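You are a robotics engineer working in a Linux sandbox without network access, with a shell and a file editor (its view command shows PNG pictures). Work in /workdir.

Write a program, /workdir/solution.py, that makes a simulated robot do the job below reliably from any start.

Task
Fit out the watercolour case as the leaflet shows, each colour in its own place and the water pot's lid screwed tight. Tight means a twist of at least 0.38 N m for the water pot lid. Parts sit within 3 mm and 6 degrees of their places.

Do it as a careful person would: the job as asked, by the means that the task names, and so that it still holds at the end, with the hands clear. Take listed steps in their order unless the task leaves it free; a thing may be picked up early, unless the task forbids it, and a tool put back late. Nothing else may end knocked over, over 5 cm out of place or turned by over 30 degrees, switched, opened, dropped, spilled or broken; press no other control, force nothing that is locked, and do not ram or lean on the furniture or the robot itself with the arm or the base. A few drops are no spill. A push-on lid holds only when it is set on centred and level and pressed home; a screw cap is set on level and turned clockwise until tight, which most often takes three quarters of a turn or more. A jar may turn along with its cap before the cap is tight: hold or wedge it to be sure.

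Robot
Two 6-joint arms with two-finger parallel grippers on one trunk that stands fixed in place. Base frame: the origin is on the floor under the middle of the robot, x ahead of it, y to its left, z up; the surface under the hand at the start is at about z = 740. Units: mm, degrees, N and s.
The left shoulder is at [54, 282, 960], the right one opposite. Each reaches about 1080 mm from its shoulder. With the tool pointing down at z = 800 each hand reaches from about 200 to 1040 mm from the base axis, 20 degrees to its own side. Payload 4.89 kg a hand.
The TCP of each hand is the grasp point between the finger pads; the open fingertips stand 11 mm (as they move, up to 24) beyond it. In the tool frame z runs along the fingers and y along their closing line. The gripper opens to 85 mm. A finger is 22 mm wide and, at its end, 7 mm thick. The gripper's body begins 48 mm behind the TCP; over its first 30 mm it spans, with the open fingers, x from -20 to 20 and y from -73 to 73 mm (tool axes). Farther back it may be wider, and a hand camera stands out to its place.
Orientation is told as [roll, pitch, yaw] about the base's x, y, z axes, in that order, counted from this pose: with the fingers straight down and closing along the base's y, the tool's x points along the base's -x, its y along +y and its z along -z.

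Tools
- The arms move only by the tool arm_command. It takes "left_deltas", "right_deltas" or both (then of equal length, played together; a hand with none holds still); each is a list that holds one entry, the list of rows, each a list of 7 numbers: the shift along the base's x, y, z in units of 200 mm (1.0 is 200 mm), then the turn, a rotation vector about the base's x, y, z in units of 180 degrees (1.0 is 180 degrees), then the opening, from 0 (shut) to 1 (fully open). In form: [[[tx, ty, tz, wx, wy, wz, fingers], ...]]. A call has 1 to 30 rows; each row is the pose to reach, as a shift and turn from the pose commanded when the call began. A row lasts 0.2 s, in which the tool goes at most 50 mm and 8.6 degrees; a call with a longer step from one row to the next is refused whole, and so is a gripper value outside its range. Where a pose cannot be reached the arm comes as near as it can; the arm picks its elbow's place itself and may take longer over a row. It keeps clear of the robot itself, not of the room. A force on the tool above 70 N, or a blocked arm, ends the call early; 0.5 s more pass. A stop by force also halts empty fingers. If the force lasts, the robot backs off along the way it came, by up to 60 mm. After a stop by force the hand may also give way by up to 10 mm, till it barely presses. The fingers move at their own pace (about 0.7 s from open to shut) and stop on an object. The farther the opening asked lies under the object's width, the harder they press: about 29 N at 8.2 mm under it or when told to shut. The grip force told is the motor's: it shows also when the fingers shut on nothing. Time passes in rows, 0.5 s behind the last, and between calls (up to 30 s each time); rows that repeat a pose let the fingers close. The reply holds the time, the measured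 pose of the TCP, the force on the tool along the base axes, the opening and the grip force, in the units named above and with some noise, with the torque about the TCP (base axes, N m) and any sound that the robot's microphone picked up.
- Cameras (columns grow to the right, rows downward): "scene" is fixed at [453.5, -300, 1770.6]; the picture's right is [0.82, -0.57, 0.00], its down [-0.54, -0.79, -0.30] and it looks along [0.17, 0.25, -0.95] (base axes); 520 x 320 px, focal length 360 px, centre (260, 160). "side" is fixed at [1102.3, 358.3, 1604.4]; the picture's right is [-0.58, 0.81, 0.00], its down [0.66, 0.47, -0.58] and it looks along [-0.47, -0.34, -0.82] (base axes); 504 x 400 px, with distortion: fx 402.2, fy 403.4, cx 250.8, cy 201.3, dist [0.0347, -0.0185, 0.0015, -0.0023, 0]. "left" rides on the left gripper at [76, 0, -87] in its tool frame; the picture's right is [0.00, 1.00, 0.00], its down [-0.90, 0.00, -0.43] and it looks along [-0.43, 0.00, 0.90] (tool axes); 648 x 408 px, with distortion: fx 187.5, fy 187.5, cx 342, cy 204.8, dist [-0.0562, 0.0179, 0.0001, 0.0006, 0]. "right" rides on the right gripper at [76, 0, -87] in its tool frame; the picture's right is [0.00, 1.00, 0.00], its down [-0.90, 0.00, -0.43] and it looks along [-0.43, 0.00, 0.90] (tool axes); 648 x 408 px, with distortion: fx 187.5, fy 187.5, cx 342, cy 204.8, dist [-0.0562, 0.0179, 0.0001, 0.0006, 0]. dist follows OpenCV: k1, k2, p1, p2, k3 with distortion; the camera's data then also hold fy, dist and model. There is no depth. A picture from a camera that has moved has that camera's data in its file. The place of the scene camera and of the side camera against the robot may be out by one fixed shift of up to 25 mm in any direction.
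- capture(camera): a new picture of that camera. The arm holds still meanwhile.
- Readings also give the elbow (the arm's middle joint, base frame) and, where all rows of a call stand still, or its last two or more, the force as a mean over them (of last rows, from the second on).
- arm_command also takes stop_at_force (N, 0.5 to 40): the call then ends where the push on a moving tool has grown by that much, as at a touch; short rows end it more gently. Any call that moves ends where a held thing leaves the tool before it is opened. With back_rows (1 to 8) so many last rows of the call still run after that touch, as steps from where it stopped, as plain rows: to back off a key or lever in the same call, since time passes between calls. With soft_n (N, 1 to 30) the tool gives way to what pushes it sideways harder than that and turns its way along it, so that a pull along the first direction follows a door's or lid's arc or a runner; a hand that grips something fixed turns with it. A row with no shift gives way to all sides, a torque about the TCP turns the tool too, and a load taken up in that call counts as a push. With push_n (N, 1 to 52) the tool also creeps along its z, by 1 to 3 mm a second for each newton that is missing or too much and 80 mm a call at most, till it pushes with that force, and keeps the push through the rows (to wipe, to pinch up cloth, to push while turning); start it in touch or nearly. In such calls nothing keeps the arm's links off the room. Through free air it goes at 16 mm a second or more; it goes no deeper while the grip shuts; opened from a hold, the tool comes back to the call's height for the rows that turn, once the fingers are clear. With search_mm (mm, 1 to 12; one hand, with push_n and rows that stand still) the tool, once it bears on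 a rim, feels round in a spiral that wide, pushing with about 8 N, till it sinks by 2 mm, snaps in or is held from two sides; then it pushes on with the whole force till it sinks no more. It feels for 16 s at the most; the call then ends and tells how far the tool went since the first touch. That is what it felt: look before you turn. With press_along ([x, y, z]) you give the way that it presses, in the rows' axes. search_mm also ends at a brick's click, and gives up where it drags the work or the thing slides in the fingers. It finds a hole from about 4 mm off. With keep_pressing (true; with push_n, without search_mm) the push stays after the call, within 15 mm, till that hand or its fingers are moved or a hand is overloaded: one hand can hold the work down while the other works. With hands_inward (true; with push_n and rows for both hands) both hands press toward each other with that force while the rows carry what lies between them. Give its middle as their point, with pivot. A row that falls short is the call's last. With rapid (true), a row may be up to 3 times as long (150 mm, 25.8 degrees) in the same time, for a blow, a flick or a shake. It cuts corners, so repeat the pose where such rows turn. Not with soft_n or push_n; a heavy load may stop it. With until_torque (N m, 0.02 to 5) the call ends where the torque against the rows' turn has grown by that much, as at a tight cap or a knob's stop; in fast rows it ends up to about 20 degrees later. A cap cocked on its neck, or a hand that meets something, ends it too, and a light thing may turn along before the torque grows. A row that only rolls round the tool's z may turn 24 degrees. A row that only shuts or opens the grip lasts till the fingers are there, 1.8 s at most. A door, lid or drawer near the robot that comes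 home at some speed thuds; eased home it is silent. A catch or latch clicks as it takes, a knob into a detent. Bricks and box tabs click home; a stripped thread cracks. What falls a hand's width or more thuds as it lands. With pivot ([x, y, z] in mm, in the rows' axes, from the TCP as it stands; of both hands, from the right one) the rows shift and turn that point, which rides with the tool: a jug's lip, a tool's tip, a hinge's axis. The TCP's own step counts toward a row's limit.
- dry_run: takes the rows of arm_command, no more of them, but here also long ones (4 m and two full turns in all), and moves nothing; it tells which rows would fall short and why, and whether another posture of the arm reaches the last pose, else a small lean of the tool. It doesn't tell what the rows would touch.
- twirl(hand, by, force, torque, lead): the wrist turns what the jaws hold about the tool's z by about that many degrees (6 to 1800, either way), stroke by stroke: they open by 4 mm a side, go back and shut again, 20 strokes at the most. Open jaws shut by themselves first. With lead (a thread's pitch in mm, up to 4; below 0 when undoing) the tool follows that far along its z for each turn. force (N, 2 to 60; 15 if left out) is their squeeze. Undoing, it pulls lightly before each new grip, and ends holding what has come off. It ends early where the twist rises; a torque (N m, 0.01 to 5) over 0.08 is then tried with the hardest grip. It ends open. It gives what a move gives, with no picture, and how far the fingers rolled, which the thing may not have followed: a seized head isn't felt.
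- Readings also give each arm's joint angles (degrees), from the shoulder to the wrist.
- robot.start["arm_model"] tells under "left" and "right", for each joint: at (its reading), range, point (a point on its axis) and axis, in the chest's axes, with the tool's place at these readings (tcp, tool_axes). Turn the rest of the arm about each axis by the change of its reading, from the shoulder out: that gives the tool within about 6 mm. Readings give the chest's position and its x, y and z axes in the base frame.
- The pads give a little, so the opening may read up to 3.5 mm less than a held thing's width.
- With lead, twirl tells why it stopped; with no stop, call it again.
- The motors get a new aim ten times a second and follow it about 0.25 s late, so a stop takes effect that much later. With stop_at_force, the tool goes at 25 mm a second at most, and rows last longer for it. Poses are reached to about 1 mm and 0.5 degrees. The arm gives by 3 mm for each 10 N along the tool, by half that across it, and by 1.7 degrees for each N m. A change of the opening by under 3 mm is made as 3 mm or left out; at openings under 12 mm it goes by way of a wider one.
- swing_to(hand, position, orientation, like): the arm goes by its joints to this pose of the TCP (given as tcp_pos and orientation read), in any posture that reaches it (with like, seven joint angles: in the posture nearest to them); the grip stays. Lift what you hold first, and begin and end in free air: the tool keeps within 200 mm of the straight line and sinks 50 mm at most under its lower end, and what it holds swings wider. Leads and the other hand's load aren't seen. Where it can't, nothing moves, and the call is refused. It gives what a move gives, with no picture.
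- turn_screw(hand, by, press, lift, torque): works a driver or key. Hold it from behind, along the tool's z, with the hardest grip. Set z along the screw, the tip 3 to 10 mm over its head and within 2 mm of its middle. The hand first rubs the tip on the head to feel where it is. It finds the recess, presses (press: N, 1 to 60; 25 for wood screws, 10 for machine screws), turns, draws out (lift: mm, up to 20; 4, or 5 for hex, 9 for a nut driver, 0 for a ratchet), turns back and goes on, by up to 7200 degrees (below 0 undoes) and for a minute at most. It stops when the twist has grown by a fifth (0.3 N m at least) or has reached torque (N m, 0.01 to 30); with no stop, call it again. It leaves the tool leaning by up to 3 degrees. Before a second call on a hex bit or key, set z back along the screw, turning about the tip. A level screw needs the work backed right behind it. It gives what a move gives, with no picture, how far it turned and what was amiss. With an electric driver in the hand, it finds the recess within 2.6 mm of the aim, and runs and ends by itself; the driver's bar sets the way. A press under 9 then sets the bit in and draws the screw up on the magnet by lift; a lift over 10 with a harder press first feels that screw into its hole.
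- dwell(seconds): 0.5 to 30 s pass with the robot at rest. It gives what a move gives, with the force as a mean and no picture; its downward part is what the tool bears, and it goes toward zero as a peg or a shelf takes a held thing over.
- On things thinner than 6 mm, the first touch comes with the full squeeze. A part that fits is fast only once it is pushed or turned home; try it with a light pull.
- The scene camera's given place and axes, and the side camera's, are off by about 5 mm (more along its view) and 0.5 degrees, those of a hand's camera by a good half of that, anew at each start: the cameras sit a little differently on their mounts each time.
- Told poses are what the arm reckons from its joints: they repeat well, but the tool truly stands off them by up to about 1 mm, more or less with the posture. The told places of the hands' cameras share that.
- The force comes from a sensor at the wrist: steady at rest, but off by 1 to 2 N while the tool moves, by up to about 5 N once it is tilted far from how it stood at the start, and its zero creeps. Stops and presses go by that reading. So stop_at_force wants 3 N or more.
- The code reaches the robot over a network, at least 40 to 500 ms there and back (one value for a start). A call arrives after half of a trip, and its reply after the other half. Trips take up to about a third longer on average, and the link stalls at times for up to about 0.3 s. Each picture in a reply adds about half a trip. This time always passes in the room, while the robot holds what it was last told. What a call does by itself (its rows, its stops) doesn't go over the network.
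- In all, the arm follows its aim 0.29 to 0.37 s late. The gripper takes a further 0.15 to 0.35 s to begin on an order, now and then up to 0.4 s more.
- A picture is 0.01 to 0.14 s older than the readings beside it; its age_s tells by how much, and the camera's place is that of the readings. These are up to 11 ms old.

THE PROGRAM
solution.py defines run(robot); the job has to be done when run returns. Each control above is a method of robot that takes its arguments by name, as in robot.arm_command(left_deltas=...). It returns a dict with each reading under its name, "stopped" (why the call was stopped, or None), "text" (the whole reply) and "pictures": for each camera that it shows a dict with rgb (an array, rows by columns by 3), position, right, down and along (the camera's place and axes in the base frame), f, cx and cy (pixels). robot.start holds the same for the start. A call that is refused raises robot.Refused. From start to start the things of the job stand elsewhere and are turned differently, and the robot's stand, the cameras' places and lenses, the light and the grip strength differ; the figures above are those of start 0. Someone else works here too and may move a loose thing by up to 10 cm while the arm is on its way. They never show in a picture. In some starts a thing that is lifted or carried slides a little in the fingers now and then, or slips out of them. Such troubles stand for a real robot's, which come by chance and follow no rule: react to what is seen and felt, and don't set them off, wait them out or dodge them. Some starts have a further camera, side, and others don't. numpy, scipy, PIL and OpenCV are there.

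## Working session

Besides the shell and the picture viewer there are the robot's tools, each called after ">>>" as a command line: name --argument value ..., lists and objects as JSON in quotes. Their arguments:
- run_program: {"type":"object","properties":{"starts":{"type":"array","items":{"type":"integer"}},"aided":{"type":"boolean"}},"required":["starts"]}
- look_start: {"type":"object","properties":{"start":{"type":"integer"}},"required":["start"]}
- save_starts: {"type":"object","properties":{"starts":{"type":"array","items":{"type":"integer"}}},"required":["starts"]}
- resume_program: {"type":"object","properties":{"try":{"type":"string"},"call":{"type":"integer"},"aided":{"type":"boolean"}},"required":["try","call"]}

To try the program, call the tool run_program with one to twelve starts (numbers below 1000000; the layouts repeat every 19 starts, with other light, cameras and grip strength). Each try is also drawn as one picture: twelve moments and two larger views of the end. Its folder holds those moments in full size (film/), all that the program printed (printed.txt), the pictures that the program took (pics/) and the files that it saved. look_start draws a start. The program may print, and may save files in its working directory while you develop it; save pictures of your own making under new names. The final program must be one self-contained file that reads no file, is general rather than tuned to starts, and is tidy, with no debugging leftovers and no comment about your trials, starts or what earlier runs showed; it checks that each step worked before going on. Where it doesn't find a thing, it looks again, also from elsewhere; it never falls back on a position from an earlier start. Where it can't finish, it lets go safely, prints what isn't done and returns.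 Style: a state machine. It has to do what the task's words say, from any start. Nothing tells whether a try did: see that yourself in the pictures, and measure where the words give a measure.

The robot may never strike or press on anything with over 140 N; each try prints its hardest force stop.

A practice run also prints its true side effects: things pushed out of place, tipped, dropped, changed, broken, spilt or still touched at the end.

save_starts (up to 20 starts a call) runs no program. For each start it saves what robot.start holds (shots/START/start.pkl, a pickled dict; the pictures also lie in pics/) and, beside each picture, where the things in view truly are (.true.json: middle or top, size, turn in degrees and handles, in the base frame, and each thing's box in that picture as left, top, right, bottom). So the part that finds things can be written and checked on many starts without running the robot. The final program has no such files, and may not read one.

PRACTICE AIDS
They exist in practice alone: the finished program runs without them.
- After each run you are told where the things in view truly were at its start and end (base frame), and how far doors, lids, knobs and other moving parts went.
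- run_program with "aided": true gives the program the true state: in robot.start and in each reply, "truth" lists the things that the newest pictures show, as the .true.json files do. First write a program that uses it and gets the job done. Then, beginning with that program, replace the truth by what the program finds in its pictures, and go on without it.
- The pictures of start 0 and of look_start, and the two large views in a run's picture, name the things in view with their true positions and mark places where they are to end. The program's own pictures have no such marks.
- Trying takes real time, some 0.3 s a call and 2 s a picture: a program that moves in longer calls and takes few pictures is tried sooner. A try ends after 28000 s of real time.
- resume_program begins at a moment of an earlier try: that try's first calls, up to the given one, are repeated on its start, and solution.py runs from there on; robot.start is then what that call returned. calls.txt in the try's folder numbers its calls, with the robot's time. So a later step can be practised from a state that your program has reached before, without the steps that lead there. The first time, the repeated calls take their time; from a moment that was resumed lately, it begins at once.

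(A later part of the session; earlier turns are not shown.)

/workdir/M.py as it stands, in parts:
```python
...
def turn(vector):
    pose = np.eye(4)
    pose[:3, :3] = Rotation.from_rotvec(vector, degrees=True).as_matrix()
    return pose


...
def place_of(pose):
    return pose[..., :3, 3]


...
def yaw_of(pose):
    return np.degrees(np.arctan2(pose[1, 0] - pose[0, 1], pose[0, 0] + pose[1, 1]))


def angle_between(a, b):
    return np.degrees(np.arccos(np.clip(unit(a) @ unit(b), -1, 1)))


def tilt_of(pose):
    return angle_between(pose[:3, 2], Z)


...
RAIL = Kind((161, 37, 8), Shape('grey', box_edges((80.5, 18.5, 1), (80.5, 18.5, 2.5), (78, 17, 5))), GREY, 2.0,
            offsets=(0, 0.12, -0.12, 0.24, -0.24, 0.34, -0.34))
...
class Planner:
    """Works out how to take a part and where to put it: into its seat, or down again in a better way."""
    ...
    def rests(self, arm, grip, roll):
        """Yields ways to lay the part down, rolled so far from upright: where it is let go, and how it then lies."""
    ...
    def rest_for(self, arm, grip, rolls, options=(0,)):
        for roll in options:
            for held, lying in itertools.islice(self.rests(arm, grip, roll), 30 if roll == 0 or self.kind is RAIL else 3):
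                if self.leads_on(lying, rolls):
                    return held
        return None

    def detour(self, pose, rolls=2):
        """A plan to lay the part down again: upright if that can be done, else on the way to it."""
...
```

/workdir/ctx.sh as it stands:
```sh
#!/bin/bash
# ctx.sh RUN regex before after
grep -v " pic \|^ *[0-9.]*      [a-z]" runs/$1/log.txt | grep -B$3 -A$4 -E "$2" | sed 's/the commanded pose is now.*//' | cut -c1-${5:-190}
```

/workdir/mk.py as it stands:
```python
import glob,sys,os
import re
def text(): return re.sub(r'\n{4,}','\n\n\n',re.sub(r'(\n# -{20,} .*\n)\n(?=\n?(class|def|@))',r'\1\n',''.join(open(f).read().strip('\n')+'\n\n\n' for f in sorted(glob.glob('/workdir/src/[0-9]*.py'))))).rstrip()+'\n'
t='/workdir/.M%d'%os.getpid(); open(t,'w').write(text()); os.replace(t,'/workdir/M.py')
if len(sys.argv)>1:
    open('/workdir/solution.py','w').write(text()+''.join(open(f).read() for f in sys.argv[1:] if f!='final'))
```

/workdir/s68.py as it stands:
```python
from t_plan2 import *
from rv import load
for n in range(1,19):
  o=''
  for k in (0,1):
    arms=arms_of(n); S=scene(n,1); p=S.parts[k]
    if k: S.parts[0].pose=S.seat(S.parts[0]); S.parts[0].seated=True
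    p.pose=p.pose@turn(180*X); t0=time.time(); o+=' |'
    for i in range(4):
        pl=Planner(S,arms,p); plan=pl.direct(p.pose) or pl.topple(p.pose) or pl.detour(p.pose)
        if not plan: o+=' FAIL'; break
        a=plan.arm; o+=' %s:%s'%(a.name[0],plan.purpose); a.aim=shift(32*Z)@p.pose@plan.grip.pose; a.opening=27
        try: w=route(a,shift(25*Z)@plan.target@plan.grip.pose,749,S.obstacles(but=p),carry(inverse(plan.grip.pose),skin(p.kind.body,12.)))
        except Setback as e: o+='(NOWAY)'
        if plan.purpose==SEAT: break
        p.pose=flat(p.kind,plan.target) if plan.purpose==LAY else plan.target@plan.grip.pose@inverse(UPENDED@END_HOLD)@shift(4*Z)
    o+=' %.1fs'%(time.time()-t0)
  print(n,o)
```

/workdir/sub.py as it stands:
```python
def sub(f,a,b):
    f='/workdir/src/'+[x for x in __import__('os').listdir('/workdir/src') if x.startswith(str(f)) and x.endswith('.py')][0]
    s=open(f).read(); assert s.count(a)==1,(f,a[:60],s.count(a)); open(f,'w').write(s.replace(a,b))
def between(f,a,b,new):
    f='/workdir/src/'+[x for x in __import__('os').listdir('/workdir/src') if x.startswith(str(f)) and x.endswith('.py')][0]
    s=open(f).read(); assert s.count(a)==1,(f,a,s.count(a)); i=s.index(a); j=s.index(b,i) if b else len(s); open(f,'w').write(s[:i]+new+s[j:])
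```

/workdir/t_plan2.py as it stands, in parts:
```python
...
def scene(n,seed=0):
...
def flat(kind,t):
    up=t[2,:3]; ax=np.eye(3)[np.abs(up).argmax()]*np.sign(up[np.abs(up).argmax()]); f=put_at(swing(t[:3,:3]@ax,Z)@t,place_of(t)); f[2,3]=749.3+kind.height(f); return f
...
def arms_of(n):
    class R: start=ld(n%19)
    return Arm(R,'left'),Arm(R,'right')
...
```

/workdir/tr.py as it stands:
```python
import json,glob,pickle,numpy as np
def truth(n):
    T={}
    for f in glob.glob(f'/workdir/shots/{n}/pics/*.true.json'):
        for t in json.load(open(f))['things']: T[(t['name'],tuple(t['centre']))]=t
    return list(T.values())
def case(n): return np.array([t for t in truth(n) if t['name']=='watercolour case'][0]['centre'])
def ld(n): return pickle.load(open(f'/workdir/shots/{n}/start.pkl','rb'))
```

```bash
cd /workdir && cat src/3_shapes.py src/5_recognise.py
```

```text
# ---------------------------------------------------------------- shapes

def circle(radius, sides=24):
    angles = np.arange(sides) * 2 * np.pi / sides
    return radius * np.c_[np.cos(angles), np.sin(angles)]


def rectangle(x, y):
    return np.array([[x, y], [-x, y], [-x, -y], [x, -y]], float)


def stack(*layers):
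    """The corners of a convex body, from (outline, height) pairs."""
    return np.vstack([np.c_[outline, np.full(len(outline), z)] for outline, z in layers])


def ridges(vertices, spacing, most=80):
    """Samples on the edges of a convex piece: point, tangent and both faces' normals."""
    hull = ConvexHull(vertices)
    samples = []
    for a, neighbours in enumerate(hull.neighbors):
        for k, b in enumerate(neighbours):
            n1, n2 = hull.equations[[a, b], :3]
            if a < b and n1 @ n2 < 0.9999:
                p, q = vertices[np.delete(hull.simplices[a], k)]
                count = np.clip(round(np.linalg.norm(q - p) / spacing), 1, most)
                samples += [[p + (q - p) * (i + 0.5) / count, unit(np.cross(n1, n2)), n1, n2]
                            for i in range(count)]
    return np.array(samples)


def decal(outline, z, spacing):
    """Samples round a dark patch on a top face; the outline runs anticlockwise."""
    samples = []
    for p, q in zip(outline, np.roll(outline, -1, 0)):
        count = max(1, round(np.linalg.norm(q - p) / spacing))
        samples += [[[*(p + (q - p) * (i + 0.5) / count), z], [*unit(p - q), 0], Z, Z]
                    for i in range(count)]
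    return np.array(samples)


class Shape:
    """The edges that a part shows, and the tint that sets it off from what lies round it."""

    def __init__(self, tint, solid, patches=(), shading=0.0, blocks=()):
        samples = np.vstack([solid, *patches])
        self.tint, self.shading, self.blocks = tint, shading, list(blocks)
        self.points, self.tangents = samples[:, 0], samples[:, 1]
        self.normals = samples[:, 2:].swapaxes(0, 1)
        self.values = np.ones((2, len(samples)))
        self.values[1, len(solid):] = 0

    def steps(self, poses, eye, every=1):
        """For each pose and sample the expected step in tint across the edge; 0 if unseen."""
        local = np.einsum('hji,hj->hi', poses[:, :3, :3], eye - place_of(poses))
        grazing = 0.06 * np.linalg.norm(local, axis=1, keepdims=True)
        seen = []
        for normals, values in zip(self.normals[:, ::every], self.values[:, ::every]):
            facing = local @ normals.T - (self.points[::every] * normals).sum(1) > grazing
            seen.append(facing * values * (1 + self.shading * poses[:, 2, :3] @ normals.T))
        step = seen[0] - seen[1]
        return np.sign(step) * (np.abs(step) > 0.25)


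def box_edges(*profile):
    """The edges of a box-like body, from (half length, half width, height) triples."""
    return ridges(stack(*((rectangle(x, y), z) for x, y, z in profile)), 3.0, 18)


def round_edges(*profile):
    """The edges of a round body, from (radius, height) pairs."""
    return ridges(stack(*((circle(radius), z) for radius, z in profile)), 4.0)


# ---------------------------------------------------------------- the kit and its leaflet

# The case's frame: origin in the middle of its underside, x to its back, y to its left.
FLOOR = 8.0
RAIL_ROWS, RAIL_Y, CELL_PITCH = (45.0, -16.0), 55.5, 26.0
SPONGE_AT, DISH_AT, RING_AT = (46.0, -56.3), (-17.0, -88.2), (46.0, -114.2)
FORK_X, FORK_YS = -64.0, (-20.0, 60.0)
CASE_WALLS = [wall for s in (1, -1) for wall in (block(s * 84.4, s * 92, -153, 153, 0, 18),
                                                 block(-92, 92, s * 145.1, s * 153, 0, 18))]


def case_blocks():
    blocks = list(CASE_WALLS)
    for s in (1, -1):
        for x in RAIL_ROWS:
            y = RAIL_Y + s * 80.9
            blocks.append(block(x - 22.8, x + 22.8, y, y + s * 3.7, FLOOR, 13))
            blocks += [block(x + q * 19.15, x + q * 22.85, y, y - s * 14.6, FLOOR, 13) for q in (1, -1)]
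        for (x, y), a, b in ((SPONGE_AT, 20.75, 13.7), (DISH_AT, 20.75, 26.75)):
            blocks += [block(x + s * a, x + s * (a + 2.8), y - b - 2.8, y + b + 2.8, FLOOR, 12),
                       block(x - a - 2.8, x + a + 2.8, y + s * b, y + s * (b + 2.8), FLOOR, 12)]
        blocks += [block(FORK_X + s * 6, FORK_X + s * 10, y - 4, y + 4, FLOOR, 22) for y in FORK_YS]
    blocks += [block(FORK_X - 10, FORK_X + 10, y - 4, y + 4, FLOOR, 14) for y in FORK_YS]
    for k in range(16):
        blocks += moved(shift(RING_AT, 0) @ spin(22.5 * k), [block(19.8, 23.5, -4.6, 4.6, FLOOR, 15)])
    return blocks


def case_shape():
    blocks = case_blocks()
    samples = np.vstack([ridges(corners(*b), 4.0) for b in blocks])
    samples[:, 0, 2] = np.maximum(samples[:, 0, 2], FLOOR) + 0.8
    inside = (np.abs(samples[:, 0, 0]) < 85) & (np.abs(samples[:, 0, 1]) < 146)
    return Shape('wood', samples[inside], blocks=blocks)


CASE = case_shape()
CASE_OUTLINE = block(-92, 92, -153, 153, 0, 60)
CASE_FLOOR = block(-92, 92, -153, 153, 0, FLOOR)

# The work station, in the frame of the case as it stands on its mat at first.
MAT_HEIGHT, MAT_THICKNESS, REST_HEIGHT = 749.0, 9.0, 8.7
TABLE = block(-202, 230, -535, 535, -50, -MAT_THICKNESS)
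MAT = block(-174, 105, -431, 431, -MAT_THICKNESS, 0)
LEAFLET_STAND = moved(shift(118.5, 0, 1) @ turn(20 * Y), [block(0, 80, -262, 158, -12, 310)]) \
    + [block(108, 130, -262, 158, -MAT_THICKNESS, 4), block(130, 300, -262, 158, -MAT_THICKNESS, 30)]
TUB = block(119, 300, 216, 502, -MAT_THICKNESS, 64)
BRUSH_REST = [block(-154, -133, y - 4, y + 4, 0, 22) for y in (-30, 49)]
FURNITURE = LEAFLET_STAND + [TUB] + BRUSH_REST


# Hues: ranges of green to red, of blue to red and of blue itself, as logarithms and against the mat's.
ANY = (-9, 9)
ANY_HUE = (ANY, ANY, ANY)
GREY, WHITE = ((-0.05, 0.5), (0.1, 0.9), ANY), ((-0.05, 0.5), (0.1, 0.9), (0.25, 9))
BLUE, YELLOW, RED = ((0.2, 9), (0.55, 9), ANY), ((-0.3, 0.3), (-9, -0.2), ANY), ((-9, -0.35), (-9, 0.1), ANY)


class Kind:
    """A sort of part. Its origin is in its middle, z points up and the fingers close along y.

    depth: how far beyond its middle the fingertips go. offsets: where along a side it may be held.
    leans: how far the tool may lean on it while it is seated. turns: the yaws that seat it alike,
    or for a round part the tool's headings. squeeze: how far under its width the jaws are sent,
    give: how far under it they may then stand.
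    """

    def __init__(self, size, shape, hues, depth, offsets=(0,), leans=15, turns=(0, 180), squeeze=10,
                 give=4.5, is_round=False, body=None):
        self.size, self.shape, self.hues = np.array(size, float), shape, hues
        self.depth, self.offsets, self.leans, self.turns = depth, offsets, leans, turns
        self.squeeze, self.give, self.is_round = squeeze, give, is_round
        half = self.size / 2
        if is_round:
            self.body = [(spin(yaw), half * [1, 0.58, 1]) for yaw in (0, 60, 120)]
        else:
            self.body = [body or (np.eye(4), half)]

    def stretch(self, width):
        """By what factor squeeze and give grow in a hold across this width."""
        return max(1.0, width / self.size[1])

    def height(self, poses):
        """How far the middle lies above the lowest point in these attitudes."""
        up = np.abs(poses[..., 2, :3])
        if self.is_round:
            return (np.hypot(up[..., 0], up[..., 1]) * self.size[0] + up[..., 2] * self.size[2]) / 2
        return up @ self.size / 2


PAN_EDGES = box_edges((9.7, 15.2, -4.5), (9.7, 15.2, 6))
RIM_EDGES = box_edges((9.7, 15.2, 4.5), (9.7, 15.2, 6))
CAKE = decal(rectangle(7.8, 13.3), 6.2, 3.0)
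PAINTED_PAN = Shape('white', PAN_EDGES, [CAKE], shading=0.7)
WHITE_TOP, PAINTED_TOP = Shape('white', RIM_EDGES, shading=0.7), Shape('white', RIM_EDGES, [CAKE], shading=0.7)
PAN_ON_ITS_SIDE = Shape('white', box_edges((9.2, 15.2, -6.5), (9.2, 15.2, 6.5)), shading=0.7)
POT_EDGES = round_edges((18, -21), (19.3, -18.5), (19.3, 4), (16.3, 21))
SHUT_POT_EDGES = round_edges((18, -22.5), (19.3, -20), (20.3, 9.5), (20.3, 22))
HANDLE_EDGES = ridges(stack((circle(3, 12), -62), (circle(5, 12), -35), (circle(5, 12), 62))[:, [2, 0, 1]], 4.0)
ANY_HEADING = (0, 30, -30, 60, -60, 90, -90)

RAIL = Kind((161, 37, 8), Shape('grey', box_edges((80.5, 18.5, 1), (80.5, 18.5, 2.5), (78, 17, 5))), GREY, 2.0,
            offsets=(0, 0.12, -0.12, 0.24, -0.24, 0.34, -0.34))
PAN = Kind((19, 30, 14), Shape('white', PAN_EDGES, shading=0.7), ANY_HUE, 0.5,
           offsets=(0, 0.18, -0.18, 0.36, -0.36), leans=5)
SPONGE = Kind((40, 26, 20), Shape('yellow', box_edges((19.3, 12.3, -9), (19.7, 13, 9.5))), YELLOW, 3.0,
              offsets=(0, 0.2, -0.2), give=9.5)
DISH = Kind((52, 40, 15), Shape('white', box_edges((24, 18, -7.5), (26, 20, 7.5)), shading=0.7), WHITE, 1.5,
            offsets=(0, 0.2, -0.2))
POT = Kind((38.6, 38.6, 42), Shape('cool', POT_EDGES, [decal(circle(13.3), 21, 4.0)]), GREY, 7.0,
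           turns=ANY_HEADING, is_round=True)
LID = Kind((40.6, 40.6, 13), Shape('cool', round_edges((19.8, -6.5), (20.3, 6))), BLUE, 3.5,
           leans=0, turns=(110, 90), is_round=True)
SHUT_POT = Kind((40.6, 40.6, 45), Shape('cool', SHUT_POT_EDGES), BLUE, -15.0,
                leans=0, turns=ANY_HEADING, give=6.0, is_round=True)
BRUSH = Kind((124, 10, 10), Shape('red', HANDLE_EDGES), RED, 4.0, offsets=(0.1, 0, 0.2), turns=(0,),
             body=block(-62, 112, -5, 5, -5, 5))

# The paints in the leaflet's order, each with its colour as a multiple of the mat's.
PAINTS = {'white': (1.56, 1.86, 2.29), 'yellow': (1.75, 1.69, 0.56), 'orange': (1.76, 1.00, 0.54),
          'red': (1.38, 0.41, 0.48), 'pink': (1.61, 1.05, 1.76), 'purple': (0.87, 0.57, 1.61),
          'blue': (0.41, 0.63, 1.94), 'teal': (0.37, 1.36, 1.70), 'green': (0.53, 1.19, 0.57),
          'beige': (1.49, 1.43, 1.16), 'brown': (0.92, 0.68, 0.60), 'black': (0.40, 0.43, 0.53)}
SHADED_WHITE = (1.5, 1.62, 1.85)
PALE = [list(PAINTS).index(colour) for colour in ('white', 'beige')]
BLANK_COSTS = np.array([0.0] + [1.0] * (len(PAINTS) - 1))

Step = namedtuple('Step', 'name kind seat')


def leaflet():
    """The parts in the order of the leaflet, each with its pose in the case."""
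    steps = [Step(f'{row} rail', RAIL, shift(x, RAIL_Y, FLOOR + 4) @ spin(90))
             for row, x in zip(('back', 'front'), RAIL_ROWS)]
    for number, colour in enumerate(PAINTS):
        cell = RAIL_ROWS[number // 6], RAIL_Y + (2.5 - number % 6) * CELL_PITCH
        steps.append(Step(f'{colour} pan', PAN, shift(cell, FLOOR + 10) @ spin(90)))
    return steps + [Step('sponge', SPONGE, shift(SPONGE_AT, FLOOR + 10)),
                    Step('dish', DISH, shift(DISH_AT, FLOOR + 7.5) @ spin(90)),
                    Step('water pot', POT, shift(RING_AT, FLOOR + 21)),
                    Step('lid', LID, shift(RING_AT, FLOOR + 48.5)),
                    Step('brush', BRUSH, shift(FORK_X, 32.3, 19) @ spin(-90))]


LEAFLET = leaflet()
SHUT_POT_STEP = Step('shut water pot', SHUT_POT, shift(RING_AT, FLOOR + SHUT_POT.size[2] / 2))


def edge_scores(shape, poses, views):
    """How well each of many poses lines up with the edges in the views."""
    every = max(1, len(shape.points) // 56)
    middle = np.median(place_of(poses), 0)
    points = np.vstack([shape.points[::every].T, np.ones(len(shape.points[::every]))])
    relative = poses[:, :3] - shift(middle)[:3] * [0, 0, 0, 1]
    total = 0
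    for view in views:
        slope = view.slope(middle[None])[0]
        plane = slope[0] + 1j * slope[1]
        nearness = view.pose[:3, 2] / ((middle - view.eye) @ view.pose[:3, 2])
        pixels = view.project(middle)[0] @ [1, 1j] + plane @ relative @ points / (1 + nearness @ relative @ points)
        rows, columns = view.rgb.shape[:2]
        edges = view.edges()[np.clip(pixels.imag + 0.5, 0, rows - 1).astype(int),
                             np.clip(pixels.real + 0.5, 0, columns - 1).astype(int)]
        along = plane @ poses[:, :3, :3] @ shape.tangents[::every].T
        length = np.abs(along) + 1e-6
        agree = -(edges * np.conj(along) ** 2).real / length - 0.2 * length
        total = total + (agree * (shape.steps(poses, view.eye, every) != 0)).sum(1) / np.linalg.norm(slope[0])
    return total


def search(kind, middle, levels, views):
    """The pose of a part that lies in any attitude near this point, on one of these levels."""
    rng, count = np.random.default_rng(0), 1500
    lean = unit(rng.normal(size=(count, 3)) * [1, 1, 0]) * rng.uniform(0, 1, (count, 1))
    lean[:count // 2] = 0
    chances = (1, 0, 0) if kind.size[0] > 100 else (0.65, 0.3, 0.05) if kind is PAN else (0.8, 0.05, 0.15)
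    lying = np.array([0 * X, 90 * Y, 90 * X])[rng.choice(3, count, p=chances)]
    attitude = Rotation.from_rotvec(rng.uniform(0, 360, (count, 1)) * Z, degrees=True) \
        * Rotation.from_rotvec(lean * min(45, 1400 / kind.size.max()), degrees=True) \
        * Rotation.from_rotvec(lying, degrees=True)
    poses = np.tile(np.eye(4), (count, 1, 1))
    poses[:, :3, :3] = attitude.as_matrix()
    poses[:, :2, 3] = middle[:2] + rng.normal(0, 4, (count, 2))
    poses[:, 2, 3] = rng.choice(levels, count) + kind.height(poses)
    for keep, reach in ((80, 1.8), (40, 1.2), (20, 0.7), (10, 0.4)):
        best = poses[np.argsort(-edge_scores(kind.shape, poses, views))[:keep]]
        tries = np.repeat(best, 10, 0)
        jitter = Rotation.from_rotvec(rng.normal(0, 120 / kind.size.max() * reach, (len(tries), 3)), degrees=True)
        tries[:, :3, :3] = jitter.as_matrix() @ tries[:, :3, :3]
        tries[:, :3, 3] += rng.normal(0, 0.8 * reach, (len(tries), 3))
        poses = np.vstack([best, tries])
    return poses[edge_scores(kind.shape, poses, views).argmax()]


def face_points(kind, pose):
    """Points about the middle of a part's top."""
    return carry(pose, stack((rectangle(*kind.size[:2] / 6), kind.size[2] / 2), ([[0, 0]], kind.size[2] / 2)))


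def hue_fits(kind, pose, views):
    """Whether most views show the kind's hue on some of the part at this pose."""
    points = carry(pose, skin([(np.eye(4), kind.size / 2 - 1)], kind.size.min() / 3))
    return np.median([has_hue(sample(v.rgb, v.project(points)[0]), v.wood, kind.hues).mean() for v in views]) > 0.1


def whiteness(pan, views):
    """How much whiter than its surroundings a rim or wall at this pose is."""
    body = carry(pan, skin([(np.eye(4), PAN.size / 2 - 1)], 3))
    around = place_of(pan) + stack((circle(27), -3))
    inner, outer = ([sample(v.tint('white'), v.project(points)[0]) / v.wood[2] for v in views]
                    for points in (body, around))
    return np.median(np.percentile(inner, 92, axis=1) - np.percentile(outer, 40, axis=1))


def paint_costs(pan, views):
    """How badly each paint explains the pan's top, for any light, glare and clipping; None if unseen."""
    upness = max(0.0, pan[2, 2])
    light, glare = np.reshape(np.meshgrid(np.linspace(-3, 3, 19), np.linspace(0, 1.5, 16) ** 2), (2, -1, 1, 1))
    shade = (0.62 + 0.38 * upness) * np.exp(light * (0.3 - 0.15 * upness))
    paints = np.array([*PAINTS.values(), SHADED_WHITE])
    shown = ((paints * shade) ** 2.2 + glare * np.array([1, 1.3, 1.75]) ** 2.2) ** (1 / 2.2)
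    costs = []
    for view in views:
        if unit(view.eye - place_of(pan)) @ pan[:3, 2] > 0.28:
            miss = (np.minimum(shown * view.wood, view.ceiling()) - view.colour(face_points(PAN, pan))) \
                / (0.06 * view.wood.mean())
            cost = (np.square(miss).sum(2) + light[:, 0] ** 2 + 4 * glare[:, 0]).min(0)
            cost[0] = min(cost[0], cost[-1] + 12 * upness ** 2)
            costs.append(np.log1p(cost[:-1] / 4))
    return np.mean(costs, 0) if costs else None


def is_coloured(costs):
    """Whether a reading shows a paint that can't be taken for the pan's own white."""
    return costs is not None and costs.argmin() not in PALE


def both_ways_up(pose):
    return [pose, pose @ turn(180 * Y)]


def same_box(pose):
    """The poses in which a part fills the same box."""
    return [pose @ turn(180 * axis) for axis in (0 * X, X, Y, Z)]


def turn_paint_up(pan, views):
    """The pan's pose, turned over if its other face shows a colour, and how well each paint suits its top."""
    readings = [(pose, paint_costs(pose, views)) for pose in both_ways_up(pan)]
    coloured = [(pose, costs) for pose, costs in readings if is_coloured(costs)]
    return min(coloured, key=lambda c: c[1].min() - c[1][0]) if coloured else readings[0]


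def lying_flat(kind, pose, levels):
    """The nearest pose in which a part lies flat on one of these levels."""
    up = pose[2, :3]
    axis = np.eye(3)[np.abs(up).argmax()] * np.sign(up[np.abs(up).argmax()])
    if kind.is_round and abs(up[2]) < 0.7:
        axis = up * [1, 1, 0]
    flat = put_at(swing(pose[:3, :3] @ axis, Z) @ pose, place_of(pose))
    flat[2, 3] = min(levels + kind.height(flat), key=lambda z: abs(z - pose[2, 3]))
    return flat


def apart(kind, a, b):
    """How far any corner of a part lies apart in two poses."""
    return np.linalg.norm(corners(a, kind.size / 2) - corners(b, kind.size / 2), axis=1).max()


def settle(kind, shape, pose, views, levels, blocks):
    """Fits a part as lying flat and as leaning; flat counts unless leaning explains clearly more."""
    lean = 8 if kind.size[0] < 100 else 1.5
    free, free_share = fit(shape, pose, views, [3, 3, 3, lean, lean, 8], blocks, reaches=(5, 3, 2, 2))
    flat = lying_flat(kind, free, levels)
    flat, flat_share = fit(shape, flat, views, [3, 3, 0.01, 0.01, 0.01, 8], blocks, reaches=(3, 2, 2))
    leaning = apart(kind, flat, free) > 3.5 and tilt_of(flat @ inverse(free)) > 0.7 * lean
    can_roll = kind.is_round and abs(flat[2, 2]) < 0.5
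    doubt = 1.1 if can_roll or leaning and len(levels) > 1 else 1.3 if leaning else 1.6
    return (free, free_share) if free_share > doubt * flat_share else (flat, flat_share)


Sighting = namedtuple('Sighting', 'share pose paint')
LEAST_SHARE, SURE_SHARE, CLEAR_SHARE = 0.35, 0.55, 0.7


def slide_into_tint(kind, pose, views):
    """A long part's pose, shifted along it to where most of its length shows its tint."""
    half, shifts = int(kind.size[0] / 2), np.arange(-90, 91)
    points = carry(pose, [[x, y, kind.size[2] / 4] for x in range(-half - 90, half + 91)
                          for y in kind.size[1] * np.array([-0.25, 0, 0.25])])
    votes = 0
    for view in views:
        seen, tints = view.sees(points), sample(view.tint(kind.shape.tint), view.project(points)[0])
        level = max(10, np.percentile(tints * seen, 75))
        votes = votes + seen * (np.clip(tints / level, 0, 0.6) - 0.3)
    totals = np.convolve(votes.reshape(-1, 3).sum(1), np.ones(2 * half + 1), 'valid')
    return pose @ shift(shifts[np.argmax(totals - 0.02 * np.abs(shifts))] * X)


def lid_end(pose, views):
    """How much more of the shut pot shows blue toward the top of this pose than toward its bottom."""
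    body = stack(*((circle(20, 12), z) for z in (-19, -14, 14, 19)))
    ends = stack(*((circle(10, 6), z) for z in (-22, 22)))
    local, normals = np.vstack([body, ends]), np.vstack([body * [1, 1, 0], ends * Z]) @ pose[:3, :3].T
    points, votes = carry(pose, local), 0
    for view in views:
        facing = (unit(view.eye - points) * unit(normals)).sum(1) > 0.4
        blue = has_hue(sample(view.rgb, view.project(points)[0]), view.wood, BLUE)
        votes += (facing * (blue - 0.5) * np.sign(local[:, 2])).sum()
    return votes


def is_overturned(rail, views):
    """Whether the views show a rail's plain underside instead of its dividers."""
    points = carry(rail, [[x, y, 2] for x in range(-65, 65) for y in range(-8, 9, 4)])
    ripples = []
    for view in views:
        profile = np.log(sample(view.rgb, view.project(points)[0]).reshape(5, 26, -1).mean(2) + 10)
        ripple = np.abs(profile[:, 2:-2] - (profile[:, :-4] + profile[:, 4:]) / 2).max(1)
        ripples += list(ripple[view.sees(points).reshape(5, -1).all(1)])
    return bool(ripples) and np.median(ripples) < 0.06


def examine(kind, pose, views, levels, blocks):
    """Fits a part from a pose that is nearly right, and tells which way up it is."""
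    if kind is PAN:
        pose, paint = turn_paint_up(pose, views)
        shape = PAN_ON_ITS_SIDE if abs(pose[2, 2]) < 0.5 else PAINTED_PAN if is_coloured(paint) else PAN.shape
        pose, share = settle(kind, shape, pose, views, levels, blocks)
        is_sunk = pose[2, 3] - kind.height(pose) < levels.min() - 4
        is_credible = not is_sunk and (share > 0.62 or whiteness(pose, views) > 0.28)
        return Sighting(share * is_credible, *turn_paint_up(pose, views))
    starts = [pose]
    if kind.size[0] > 100:
        spread, ends = [4, 4, 1, 0.1, 0.1, 3], (0, 180) if kind is BRUSH else (0,)
        pose = fit(kind.shape, min(same_box(pose)[:2], key=tilt_of), views, spread, blocks, reaches=(4, 2))[0]
        pose = slide_into_tint(kind, pose, views)
        starts = [best_of(fit(kind.shape, pose @ spin(yaw), views, spread, blocks, reaches=(4, 2)) for yaw in ends)[0]]
    elif kind is SHUT_POT:
        starts = [max(both_ways_up(pose), key=lambda start: lid_end(start, views))]
    elif kind in (POT, DISH):
        starts = both_ways_up(pose)
    fits = [settle(kind, kind.shape, start, views, levels, blocks) for start in starts]
    pose, share = max(fits, key=lambda result: result[1] * (1 + 0.1 * result[0][2, 2]))
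    if kind is RAIL and is_overturned(pose, views):
        pose = pose @ turn(180 * X)
    return Sighting(share * hue_fits(kind, pose, views), pose, None)


def locate(kind, guess, views, levels, blocks):
    """The best account of a part that lies near a guessed pose; only pans are apt to lie tumbled."""
    first = examine(kind, guess, views, levels, blocks)
    if first.share > CLEAR_SHARE:
        return first
    found = same_box(search(kind, place_of(guess), levels, views))
    second = examine(kind, min(found, key=(lambda p: angle_apart(p, guess)) if kind is PAN else tilt_of),
                     views, levels, blocks)
    doubt = 1.3 if kind is not PAN and tilt_of(second.pose) > tilt_of(first.pose) + 45 else 1.05
    best = second if second.share > doubt * first.share else first
    credit = 0.2 * np.clip(whiteness(best.pose, views) - 0.8, 0, 0.6) if kind is PAN else 0
    return best._replace(share=best.share + credit)


def cake_sign(pan, view):
    """How clearly a pale pan shows a cake inside its near rim, by a dark line or a tinge; over 1 is clear."""
    sight = (view.eye - place_of(pan)) @ pan[:3, :3]
    near = np.abs(sight[:2]).argmax()
    outward, along = np.eye(3)[near] * np.sign(sight[near]), np.eye(3)[1 - near]
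    half = PAN.size / 2
    points = (half[near] - np.arange(-2, 5, 0.2))[:, None] * outward + 6 * np.sign(sight[2]) * Z \
        + np.linspace(-0.6, 0.6, 21)[:, None, None] * half[1 - near] * along
    colours = sample(view.rgb, view.project(carry(pan, points))[0]).mean(0) + 1
    profile, coolness = colours.mean(1), np.log(colours[:, 2] / colours[:, 0])
    banks = np.minimum(np.maximum.accumulate(profile), np.maximum.accumulate(profile[::-1])[::-1])
    return max((1 - profile / banks)[10:28].max() / 0.04, (coolness[10:28].max() - coolness[-4:].mean()) / 0.4)
```

```bash
cd /workdir && export OMP_NUM_THREADS=1 && cat > s69.py <<'E'
from t_plan2 import *
for n,k in ((3,0),(18,0)):
    arms=arms_of(n); S=scene(n,1); p=S.parts[k]
    print(n,'rail',place_of(p.pose).round(),yaw_of(p.pose).round(), 'case',place_of(S.case).round())
    p.pose=p.pose@turn(180*X)
    pl=Planner(S,arms,p); plan=pl.detour(p.pose)
    print(tilt_of(p.pose),tilt_of(plan.target),angle_between((p.pose@plan.grip.pose)[:3,2],-Z),angle_between((plan.target@plan.grip.pose)[:3,2],-Z),plan.grip.pose.round(1),plan.target.round(1),sep='\n')
    f=flat(p.kind,plan.target); print(f.round(1))
E
python s69.py
```

```text
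3 rail [ 769. -318.  753.] 175.0 case [715.  41. 749.]
179.99975785919727
179.98742021201056
0.00024214080275369808
0.012579787989433454
[[  1.    0.    0.    0. ]
 [  0.    1.    0.    0. ]
 [  0.    0.    1.  -20.8]
 [  0.    0.    0.    1. ]]
[[ -0.9  -0.5   0.  629.4]
 [ -0.5   0.9  -0.  271.5]
 [ -0.   -0.   -1.  753.3]
 [  0.    0.    0.    1. ]]
[[ -0.9  -0.5  -0.  629.4]
 [ -0.5   0.9   0.  271.5]
 [  0.    0.   -1.  753.3]
 [  0.    0.    0.    1. ]]
18 rail [ 650. -246.  753.] 90.0 case [715.  40. 749.]
179.99912386681902
179.98515043696045
0.0008761331809728391
0.014849563039537555
[[ -1.   -0.    0.    0. ]
 [  0.   -1.    0.    0. ]
 [  0.    0.    1.  -20.8]
 [  0.    0.    0.    1. ]]
[[   0.5   -0.9    0.   680. ]
 [  -0.9   -0.5   -0.  -300.6]
 [   0.    -0.    -1.   752.8]
 [   0.     0.     0.     1. ]]
[[   0.5   -0.9   -0.   680. ]
 [  -0.9   -0.5    0.  -300.6]
 [  -0.     0.    -1.   753.3]
 [   0.     0.     0.     1. ]]
```

```bash
cd /workdir && export OMP_NUM_THREADS=1 && sed -i "s/plan.purpose==LAY/plan.purpose=='lay'/" s68.py && python - <<'E'
from sub import *
sub(8,"""        for roll in options:
            for held, lying in itertools.islice(self.rests(arm, grip, roll), 30 if roll == 0 or self.kind is RAIL else 3):
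""","""        for roll in options:
            patience = 30 if roll == 0 or self.kind is RAIL else 3
            for held, lying in itertools.islice(self.rests(arm, grip, roll), patience):
""")
E
python mk.py && time python s68.py; cat runs/024_start117/calls.txt | sed -n 60,100p | cut -c1-160; ./ctx.sh 024_start117 'SETBACK' 12 30 200 | head -120
```

```text
1  | r:topple r:seat 0.1s | r:topple r:seat 0.1s
2  | r:topple r:seat 0.1s | r:topple r:seat 0.1s
3  | r:lay l:topple l:seat 0.9s | r:lay r:topple r:seat 1.1s
4  | r:topple r:seat 0.1s | r:topple r:seat 0.1s
5  | r:topple r:seat 0.1s | r:topple r:seat 0.1s
6  | r:topple l:seat 0.2s | r:topple r:seat 0.1s
7  | r:topple r:seat 0.1s | r:topple r:seat 0.1s
8  | r:topple l:seat 0.1s | r:topple r:seat 0.1s
9  | r:lay r:topple r:seat 1.0s | r:lay r:topple r:seat 1.1s
10  | r:topple r:seat 0.1s | r:topple r:seat 0.1s
11  | r:topple r:seat 0.1s | r:topple r:seat 0.1s
12  | r:topple r:seat 0.1s | r:lay r:topple r:seat 1.1s
13  | r:topple r:seat 0.2s | r:topple r:seat 0.1s
14  | r:topple r:seat 0.1s | r:topple r:seat 0.1s
15  | r:lay r:topple r:seat 1.1s | r:lay r:topple r:seat 1.2s
16  | r:topple r:seat 0.1s | r:topple r:seat 0.1s
17  | r:topple r:seat 0.1s | r:topple r:seat 0.1s
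18  | r:lay r:topple r:seat 1.3s | r:topple r:seat 0.1s
60 97.7 s capture
61 99.8 s arm_command
62 99.9 s capture
63 101.3 s arm_command
64 104.5 s arm_command
65 106.1 s arm_command
66 108.0 s arm_command
67 110.8 s arm_command
68 111.7 s arm_command
69 113.5 s arm_command
70 115.5 s arm_command
71 117.7 s arm_command
72 117.8 s capture
73 119.5 s arm_command
74 119.7 s capture
75 121.1 s arm_command
76 121.2 s capture
77 122.9 s arm_command
78 123.0 s capture
79 130.4 s arm_command
80 130.5 s capture
81 132.2 s arm_command
82 132.3 s capture
83 133.6 s arm_command
84 136.8 s arm_command
85 138.6 s arm_command
86 140.6 s arm_command
87 143.8 s arm_command
88 143.9 s capture
89 145.1 s arm_command
90 148.2 s arm_command
91 161.8 s arm_command
92 163.2 s arm_command
93 165.1 s arm_command
94 169.3 s arm_command
95 173.2 s arm_command
96 173.4 s capture
97 175.0 s arm_command
98 175.1 s capture
99 176.6 s arm_command
100 176.7 s capture
  77.6   case (714.9 40.4 748.9|t0.0 y0.2) mounts [array([1.4, 1.8, 1.5]), array([ 1.5, -0.3, -1.8])]
  77.6 look back rail cpu19
  97.6    #59 r 17  o51 [860.7, -361.8, 838.9] [0.1, -0.1, -5.4] F [-0.6, -0.3, 0.0] T [0.04, -0.11, 0.01] w 51.1 0.0  
  99.8    #61 r 6  o51 [769.3, -318.2, 818.5] [0.1, -0.1, -5.4] F [0.1, 0.1, -0.1] T [0.01, -0.01, 0.01] w 51.1 0.1  
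  99.8   seen (768.4 -317.8 752.9|t0.0 y174.7) 0.65 TRUE pan rail e[-0.6  0.2 -0.1] t0 y-5.0 plan right seat (768.4 -317.8 773.7|t0.0 h-5.3) > (759.8 96.0 781.7|t0.0 h90.2) w37/51
  99.8 take back rail cpu19
 101.3    #63 r 2  o51 [768.1, -318.3, 808.7] [0.1, -0.1, -5.4] F [0.0, -0.3, 0.4] T [0.03, -0.01, 0.01] w 51.1 0.1  
 104.5    #64 r 12 {'stop_at_force': 6} o51 [768.3, -317.4, 773.5] [0.1, -0.1, -5.4] F [-0.4, 0.0, 0.4] T [0.01, -0.08, 0.0] w 51.1 0.1  
 106.1    #65 r 2  o27 [768.4, -318.1, 773.7] [0.1, -0.1, -5.4] F [-0.5, -0.5, 0.4] T [0.03, -0.06, 0.03] w 36.9 31.9  
 108.0    #66 r 6  o27 [768.2, -318.0, 813.8] [0.1, -0.1, -5.4] F [-0.2, 0.1, -0.9] T [-0.01, -0.02, 0.0] w 36.9 32.0  
 108.0 bring back rail cpu19
 110.8    #67 r 20  o27 [764.8, -118.5, 873.8] [-0.1, 0.1, 41.7] F [0.0, -0.1, -0.1] T [0.03, -0.03, 0.0] w 27.2 0.0 stopped in row 10 (right hand): the held thing left the tool; 
 110.8   SETBACK stopped in row 10 (right hand): the held thing left the tool; 
 110.8 recover back rail cpu19
 111.7    #68 r 1  o27 [764.8, -118.5, 873.7] [0.0, 0.1, 41.6] F [-0.1, -0.2, -0.2] T [0.05, -0.03, 0.0] w 27.2 0.0  
 113.5    #69 r 2  o51 [764.8, -118.5, 873.8] [0.0, 0.1, 41.6] F [0.0, -0.2, -0.1] T [0.05, -0.02, 0.0] w 51.1 0.1  
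 115.5    #70 r 6  o51 [764.9, -118.5, 919.2] [-0.1, 0.1, 41.6] F [-0.2, -0.3, -0.6] T [0.03, -0.05, -0.01] w 51.1 0.0  
 115.5 seek back rail cpu19
 117.7    #71 r 7  o85 [765.8, -185.2, 851.8] [0.1, 0.3, 0.3] F [-0.7, 0.4, 0.1] T [-0.06, -0.09, 0.02] w 85.2 0.0  
 119.5    #73 r 4  o85 [765.4, -52.4, 851.6] [0.0, 0.3, 0.4] F [-0.3, 0.1, -0.4] T [-0.02, -0.06, 0.0] w 85.2 0.1  
 121.1    #75 r 3  o85 [830.6, -52.9, 891.3] [0.1, 0.3, 0.3] F [-0.1, 0.0, -0.6] T [-0.01, -0.02, -0.01] w 85.2 0.1  
 122.9    #77 r 4  o85 [831.9, -184.8, 891.8] [0.1, 0.3, 0.3] F [0.0, 0.3, -0.3] T [-0.04, -0.02, 0.01] w 85.2 0.0  
 122.9   case (714.2 40.1 748.9|t0.0 y0.1) mounts [array([1.4, 1.8, 1.5]), array([ 1.5, -0.3, -1.8])]
 122.9 look back rail cpu25
 130.4    #79 r 5  o51 [809.9, -72.8, 860.5] [-2.9, -4.4, 27.1] F [0.1, -0.5, 0.1] T [0.07, 0.0, -0.01] w 51.1 0.0  
 132.2    #81 r 4  o51 [741.3, -147.2, 835.2] [-2.9, -4.5, 27.1] F [0.3, -0.3, -0.1] T [0.05, 0.02, 0.02] w 51.1 0.1  
 132.2   seen (747.5 -147.8 770.4|t5.7 y26.8) 0.79 TRUE pan rail e[0.5 0.2 0.4] t169 y27.0 plan right seat (745.6 -147.0 791.1|t5.7 h26.8) > (759.1 95.7 781.7|t0.0 h90.1) w37/51
 132.2 take back rail cpu25
 133.6    #83 r 2  o51 [742.1, -146.0, 826.0] [-4.3, -3.7, 27.2] F [-0.2, 0.0, 0.6] T [0.02, -0.03, 0.0] w 51.1 0.0  
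 136.8    #84 r 12 {'stop_at_force': 6} o51 [745.2, -146.8, 790.9] [-4.3, -3.8, 27.2] F [-0.1, -0.6, 0.5] T [0.09, -0.03, 0.02] w 51.1 0.1  
 138.6    #85 r 2  o27 [745.2, -146.8, 791.0] [-4.3, -3.8, 27.2] F [-0.4, -0.9, 0.5] T [0.11, -0.1, 0.01] w 37.2 32.7  
 140.6    #86 r 6  o27 [745.7, -146.9, 830.9] [-4.3, -3.7, 27.2] F [-0.1, -0.3, -1.0] T [0.04, -0.03, 0.01] w 37.2 32.8  
 140.6 bring back rail cpu25
 143.8    #87 r 12  o27 [759.0, 95.8, 806.3] [-0.2, -0.2, 89.8] F [-0.1, -0.1, -0.4] T [0.01, -0.03, 0.03] w 37.2 32.4  
 143.8   held TRUE pan rail e[-0.9  0.9  1.5] t174 y89.0 case (714.6 40.6 748.9|t0.0 y0.3)
 143.8 seat back rail cpu25
 145.1    #89 r 2  o27 [759.0, 96.7, 799.6] [-0.2, 0.1, 90.1] F [-0.3, 0.0, -0.7] T [0.01, -0.05, 0.02] w 37.2 32.0  
 148.2    #90 r 14 {'stop_at_force': 4} o27 [759.0, 96.4, 784.3] [-0.2, 0.4, 90.2] F [-0.2, 0.9, 1.9] T [-0.18, -0.04, 0.03] w 37.2 32.5 stopped in row 12 (right hand): the force on the tool changed b
 148.2   height 2.6
 161.8    #91 r 3 {'push_n': 8, 'search_mm': 4} o27 [759.2, 97.1, 782.8] [0.6, -0.7, 90.1] F [0.8, 0.7, 1.0] T [0.0, -0.02, 0.03] w 37.2 32.4 stopped in row 3 (right hand): it sank and bears again, or
 163.2    #92 r 2  o44 [759.2, 97.1, 782.8] [0.6, -0.7, 90.1] F [0.1, 0.0, 0.0] T [0.0, -0.01, 0.02] w 44.4 0.1  
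 165.1    #93 r 6  o44 [759.1, 97.1, 828.1] [0.6, -0.7, 90.1] F [-0.5, 0.0, -0.7] T [-0.02, -0.07, 0.0] w 44.4 0.0  
 165.1 check back rail cpu25
--
 178.5    #101 l 4  o85 [830.7, 30.2, 891.9] [0.0, 0.0, 0.2] F [0.7, 1.0, 0.4] T [-0.15, 0.13, 0.0] w 85.2 0.0  
 178.5   case (715.2 40.8 748.9|t0.0 y0.1) mounts [array([1.4, 1.8, 1.5]), array([ 1.5, -0.3, -1.8])]
 178.5 look front rail cpu30
 187.6    #103 l 15  o85 [479.8, 519.7, 1050.1] [0.2, 0.0, -0.1] F [0.7, 0.7, 0.1] T [-0.1, 0.13, -0.02] w 85.2 0.0  
 191.2    #104 r 14  o51 [685.7, -340.5, 838.2] [-0.1, 0.2, -89.8] F [-0.4, -0.3, 0.3] T [0.04, -0.07, 0.01] w 51.1 0.1  
 193.4    #106 r 6  o51 [650.3, -245.4, 818.6] [-0.1, 0.2, -89.8] F [0.0, -0.6, -0.3] T [0.09, -0.01, 0.01] w 51.1 0.0  
 193.4   seen (650.0 -245.7 752.9|t0.0 y90.4) 0.81 TRUE pan rail e[ 0.  -0.7 -0.1] t0 y-90.0 plan right seat (650.0 -245.7 773.7|t0.0 h-89.6) > (699.1 96.2 781.7|t0.0 h-89.9) w37/51
 193.4 take front rail cpu30
 194.8    #108 r 2  o51 [650.4, -245.4, 808.6] [-0.1, 0.2, -89.8] F [-0.2, -0.1, 0.4] T [0.02, -0.06, 0.02] w 51.1 0.0  
 198.0    #109 r 12 {'stop_at_force': 6} o51 [650.0, -245.6, 773.5] [-0.1, 0.2, -89.8] F [-0.2, -0.2, 0.2] T [0.03, -0.04, 0.01] w 51.1 0.0  
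 199.7    #110 r 2  o27 [649.9, -245.5, 773.6] [-0.1, 0.2, -89.8] F [-0.4, -0.4, 0.3] T [-0.02, -0.01, 0.01] w 36.9 31.3  
 201.8    #111 r 6  o27 [649.8, -245.6, 814.2] [-0.1, 0.2, -89.8] F [-0.2, -0.3, -0.6] T [0.05, -0.06, 0.01] w 27.2 0.0 stopped in row 6 (right hand): the held thing left the tool; 
 201.8   SETBACK stopped in row 6 (right hand): the held thing left the tool; 
 201.8 recover front rail cpu30
 202.8    #112 r 1  o27 [649.8, -245.6, 814.1] [-0.1, 0.2, -89.8] F [-0.2, -0.4, -0.6] T [0.07, -0.05, 0.01] w 27.2 0.1  
 204.4    #113 r 2  o51 [649.8, -245.6, 814.1] [-0.1, 0.2, -89.8] F [-0.2, -0.2, -0.6] T [0.04, -0.04, 0.01] w 51.1 0.0  
 206.3    #114 r 6  o51 [649.4, -245.5, 859.6] [-0.1, 0.2, -89.8] F [-0.3, -0.2, -0.3] T [0.05, -0.07, -0.01] w 51.1 0.1  
 206.3 seek front rail cpu30
 209.8    #115 r 13  o85 [651.4, -311.9, 851.5] [0.0, 0.2, -0.1] F [-0.1, -0.2, -0.1] T [0.01, -0.02, 0.0] w 85.2 0.0  
 211.5    #117 r 4  o85 [651.2, -179.7, 851.8] [-0.1, 0.2, -0.1] F [0.0, -0.6, -0.3] T [0.07, -0.05, 0.02] w 85.2 0.0  
 213.2    #119 r 4  o85 [760.8, -179.6, 852.0] [0.0, 0.3, -0.1] F [-0.4, -0.3, -0.2] T [0.03, -0.07, 0.02] w 85.2 0.1  
 215.0    #121 r 4  o85 [760.9, -311.1, 851.9] [0.0, 0.2, -0.2] F [-0.1, 0.1, -0.5] T [-0.02, -0.02, 0.01] w 85.2 0.0  
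 215.0   case (714.1 39.8 748.9|t0.0 y0.3) mounts [array([1.4, 1.8, 1.5]), array([ 1.5, -0.3, -1.8])]
 215.0 look front rail cpu34
 222.1    #123 r 13  o51 [686.0, -340.6, 838.8] [0.0, 0.1, -89.6] F [0.2, -0.1, -0.3] T [-0.01, 0.02, 0.02] w 51.1 0.0  
 224.2    #125 r 6  o51 [649.8, -245.4, 818.5] [0.0, 0.1, -89.5] F [-0.2, -0.4, -0.1] T [0.05, -0.05, 0.01] w 51.1 0.2  
 224.2   seen (650.1 -245.5 752.9|t0.0 y90.3) 0.84 TRUE pan rail e[ 0.1 -0.5 -0.1] t0 y-90.0 plan right seat (650.1 -245.5 773.7|t0.0 h-89.7) > (697.8 95.2 781.7|t0.0 h-89.7) w37/51
 224.2 take front rail cpu34
 225.7    #127 r 2  o51 [649.9, -245.4, 808.7] [0.0, 0.1, -89.5] F [-0.3, -0.2, 0.1] T [0.05, -0.07, 0.01] w 51.1 0.1  
 228.8    #128 r 12 {'stop_at_force': 6} o51 [650.4, -245.2, 774.2] [0.0, 0.1, -89.5] F [0.3, -0.2, 0.1] T [0.02, 0.01, 0.01] w 51.1 0.0  
 230.6    #129 r 2  o27 [650.3, -245.2, 774.3] [0.0, 0.1, -89.5] F [0.4, -0.1, 0.1] T [0.08, 0.02, 0.01] w 36.9 31.8  
 232.6    #130 r 6  o27 [650.4, -245.4, 813.8] [0.0, 0.1, -89.5] F [-0.3, -0.4, -1.3] T [0.06, -0.06, -0.01] w 36.9 31.6  
 232.6 bring front rail cpu34
 236.0    #131 r 13  o27 [697.6, 95.3, 806.5] [-0.1, -0.2, -89.6] F [-0.4, -0.4, -0.5] T [0.06, -0.08, 0.01] w 36.9 31.2  
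 236.0   held TRUE pan rail e[-0.4  0.2  0.7] t0 y-90.0 case (716.0 40.9 748.9|t0.0 y0.4)
 236.0 seat front rail cpu34
 237.4    #133 r 2  o27 [699.3, 96.0, 799.7] [-0.1, -0.2, -89.6] F [-0.2, -0.5, -0.8] T [0.06, -0.03, 0.01] w 36.9 31.3  
 240.3    #134 r 14 {'stop_at_force': 4} o27 [699.3, 96.2, 784.2] [-0.1, -0.2, -89.7] F [-0.9, -0.4, -1.2] T [0.06, -0.04, -0.05] w 36.9 31.7 stopped in row 12 (right hand): the force on the tool chan
 240.3   height 2.5
 245.5    #135 r 3 {'push_n': 8, 'search_mm': 4} o27 [698.2, 95.1, 782.0] [0.5, 0.3, -89.7] F [0.1, -0.5, -0.1] T [0.11, 0.01, -0.01] w 36.9 31.8 stopped in row 3 (right hand): it sank and bears again
 247.1    #136 r 2  o44 [698.3, 95.1, 782.0] [0.5, 0.3, -89.7] F [0.0, -0.4, -0.4] T [0.05, -0.02, 0.0] w 44.0 0.0  
 249.1    #137 r 6  o44 [698.2, 95.0, 827.3] [0.5, 0.3, -89.7] F [-0.2, -0.8, -0.7] T [0.11, -0.04, 0.0] w 44.0 0.0  
 249.1 check front rail cpu34
--
 324.6    #182 l 2  o20 [563.6, 455.1, 779.2] [0.1, -0.3, -104.9] F [0.5, 1.0, 0.7] T [-0.15, 0.09, 0.02] w 30.0 32.3  
 326.6    #183 l 6  o20 [563.1, 454.7, 818.7] [0.1, -0.3, -104.9] F [0.5, 0.9, 0.8] T [-0.14, 0.1, -0.01] w 30.0 32.0  
 326.6 bring white pan cpu40
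 329.9    #184 l 13  o20 [760.4, 160.9, 815.3] [0.1, 0.3, -90.0] F [0.4, 0.2, 1.2] T [-0.05, 0.06, -0.01] w 30.0 32.7  
 329.9   held TRUE white paint pan e[0.4 0.  0.3] t1 y-90.0 case (715.4 41.4 748.9|t0.0 y0.1)
 329.9 seat white pan cpu40
 331.4    #186 l 2  o20 [760.2, 162.3, 808.1] [0.1, 0.3, -90.0] F [0.5, 0.5, 1.1] T [-0.08, 0.08, 0.02] w 30.0 32.3  
 333.9    #187 l 14 {'stop_at_force': 4} o20 [760.7, 162.3, 795.1] [0.1, 0.3, -90.0] F [0.5, 1.0, 1.2] T [-0.16, 0.08, -0.01] w 30.0 32.3 stopped in row 10 (left hand): the force on the tool changed b
 333.9   height 5.2
 351.4    #188 l 3 {'push_n': 8, 'search_mm': 4} o20 [761.5, 162.1, 794.6] [0.0, 0.1, -90.8] F [1.1, 3.0, 8.9] T [-0.18, 0.16, -0.01] w 30.0 31.7  
 352.4    #189 l 1  o20 [761.1, 162.0, 794.7] [0.1, 0.0, -90.3] F [1.4, 1.6, 4.7] T [-0.22, 0.11, -0.01] w 30.0 32.2  
 354.1    #190 l 5  o20 [760.6, 161.7, 823.3] [0.0, 0.1, -90.3] F [0.8, 0.7, 0.1] T [-0.13, 0.13, 0.0] w 30.0 31.7  
 354.1   SETBACK it does not go into its seat
 354.1 recover white pan cpu40
 355.1    #191 l 1  o20 [760.6, 161.7, 823.0] [0.0, 0.1, -90.3] F [0.6, 1.1, 0.1] T [-0.18, 0.1, 0.0] w 30.0 31.8  
 355.1 bring white pan cpu40
 359.3    #192 l 17  o20 [654.2, 271.0, 803.7] [-0.1, -0.1, 0.5] F [0.3, 1.0, 0.8] T [-0.14, 0.05, 0.03] w 30.0 32.3  
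 359.3 lay white pan cpu40
 360.5    #193 l 2  o20 [654.2, 270.9, 796.7] [-0.1, -0.1, 0.5] F [0.8, 0.8, 1.2] T [-0.11, 0.1, 0.02] w 30.0 32.0  
 364.0    #194 l 14 {'stop_at_force': 4} o20 [654.4, 270.9, 779.0] [-0.1, -0.1, 0.5] F [0.5, 1.2, 2.3] T [-0.18, 0.05, 0.01] w 30.0 32.2 stopped in row 14 (left hand): the force on the tool changed by
 364.0   height 0.1
 365.8    #195 l 2  o37 [654.4, 270.9, 779.0] [-0.1, -0.1, 0.5] F [0.3, 1.1, 1.7] T [-0.17, 0.06, 0.0] w 36.9 0.1  
 367.7    #196 l 6  o37 [654.2, 270.9, 824.2] [-0.1, -0.1, 0.5] F [0.2, 0.6, 0.4] T [-0.07, 0.03, -0.01] w 36.9 0.1  
 367.7 seek white pan cpu40
 369.7    #197 l 6  o85 [761.2, 95.5, 851.3] [0.2, 0.0, -0.1] F [0.2, 1.2, 1.1] T [-0.17, 0.04, -0.01] w 84.8 0.1  
 371.5    #199 l 4  o85 [761.1, 228.3, 851.7] [0.0, 0.0, 0.0] F [0.7, 0.8, 0.1] T [-0.1, 0.08, -0.01] w 84.8 0.0  
 373.0    #201 l 3  o85 [830.5, 228.1, 891.2] [0.1, 0.1, 0.0] F [0.2, 0.8, 0.4] T [-0.16, 0.03, 0.01] w 84.8 0.1  
 374.8    #203 l 4  o85 [831.0, 96.1, 891.7] [0.2, 0.0, -0.1] F [0.5, 1.3, 1.2] T [-0.2, 0.08, -0.01] w 84.8 0.0  
 374.8   case (715.4 40.7 748.9|t0.0 y0.0) mounts [array([1.4, 1.8, 1.5]), array([ 1.5, -0.3, -1.8])]
 374.8 look white pan cpu45
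 381.8    #205 l 7  o44 [748.3, 307.0, 844.2] [0.1, 0.1, 1.0] F [0.7, 0.2, 1.0] T [-0.03, 0.09, 0.01] w 44.8 0.1  
 383.5    #207 l 4  o44 [654.2, 270.4, 824.1] [0.2, 0.0, 1.0] F [0.9, 1.0, 0.2] T [-0.14, 0.15, 0.0] w 44.8 0.0  
real	0m12.444s
user	0m12.309s
sys	0m0.128s
```

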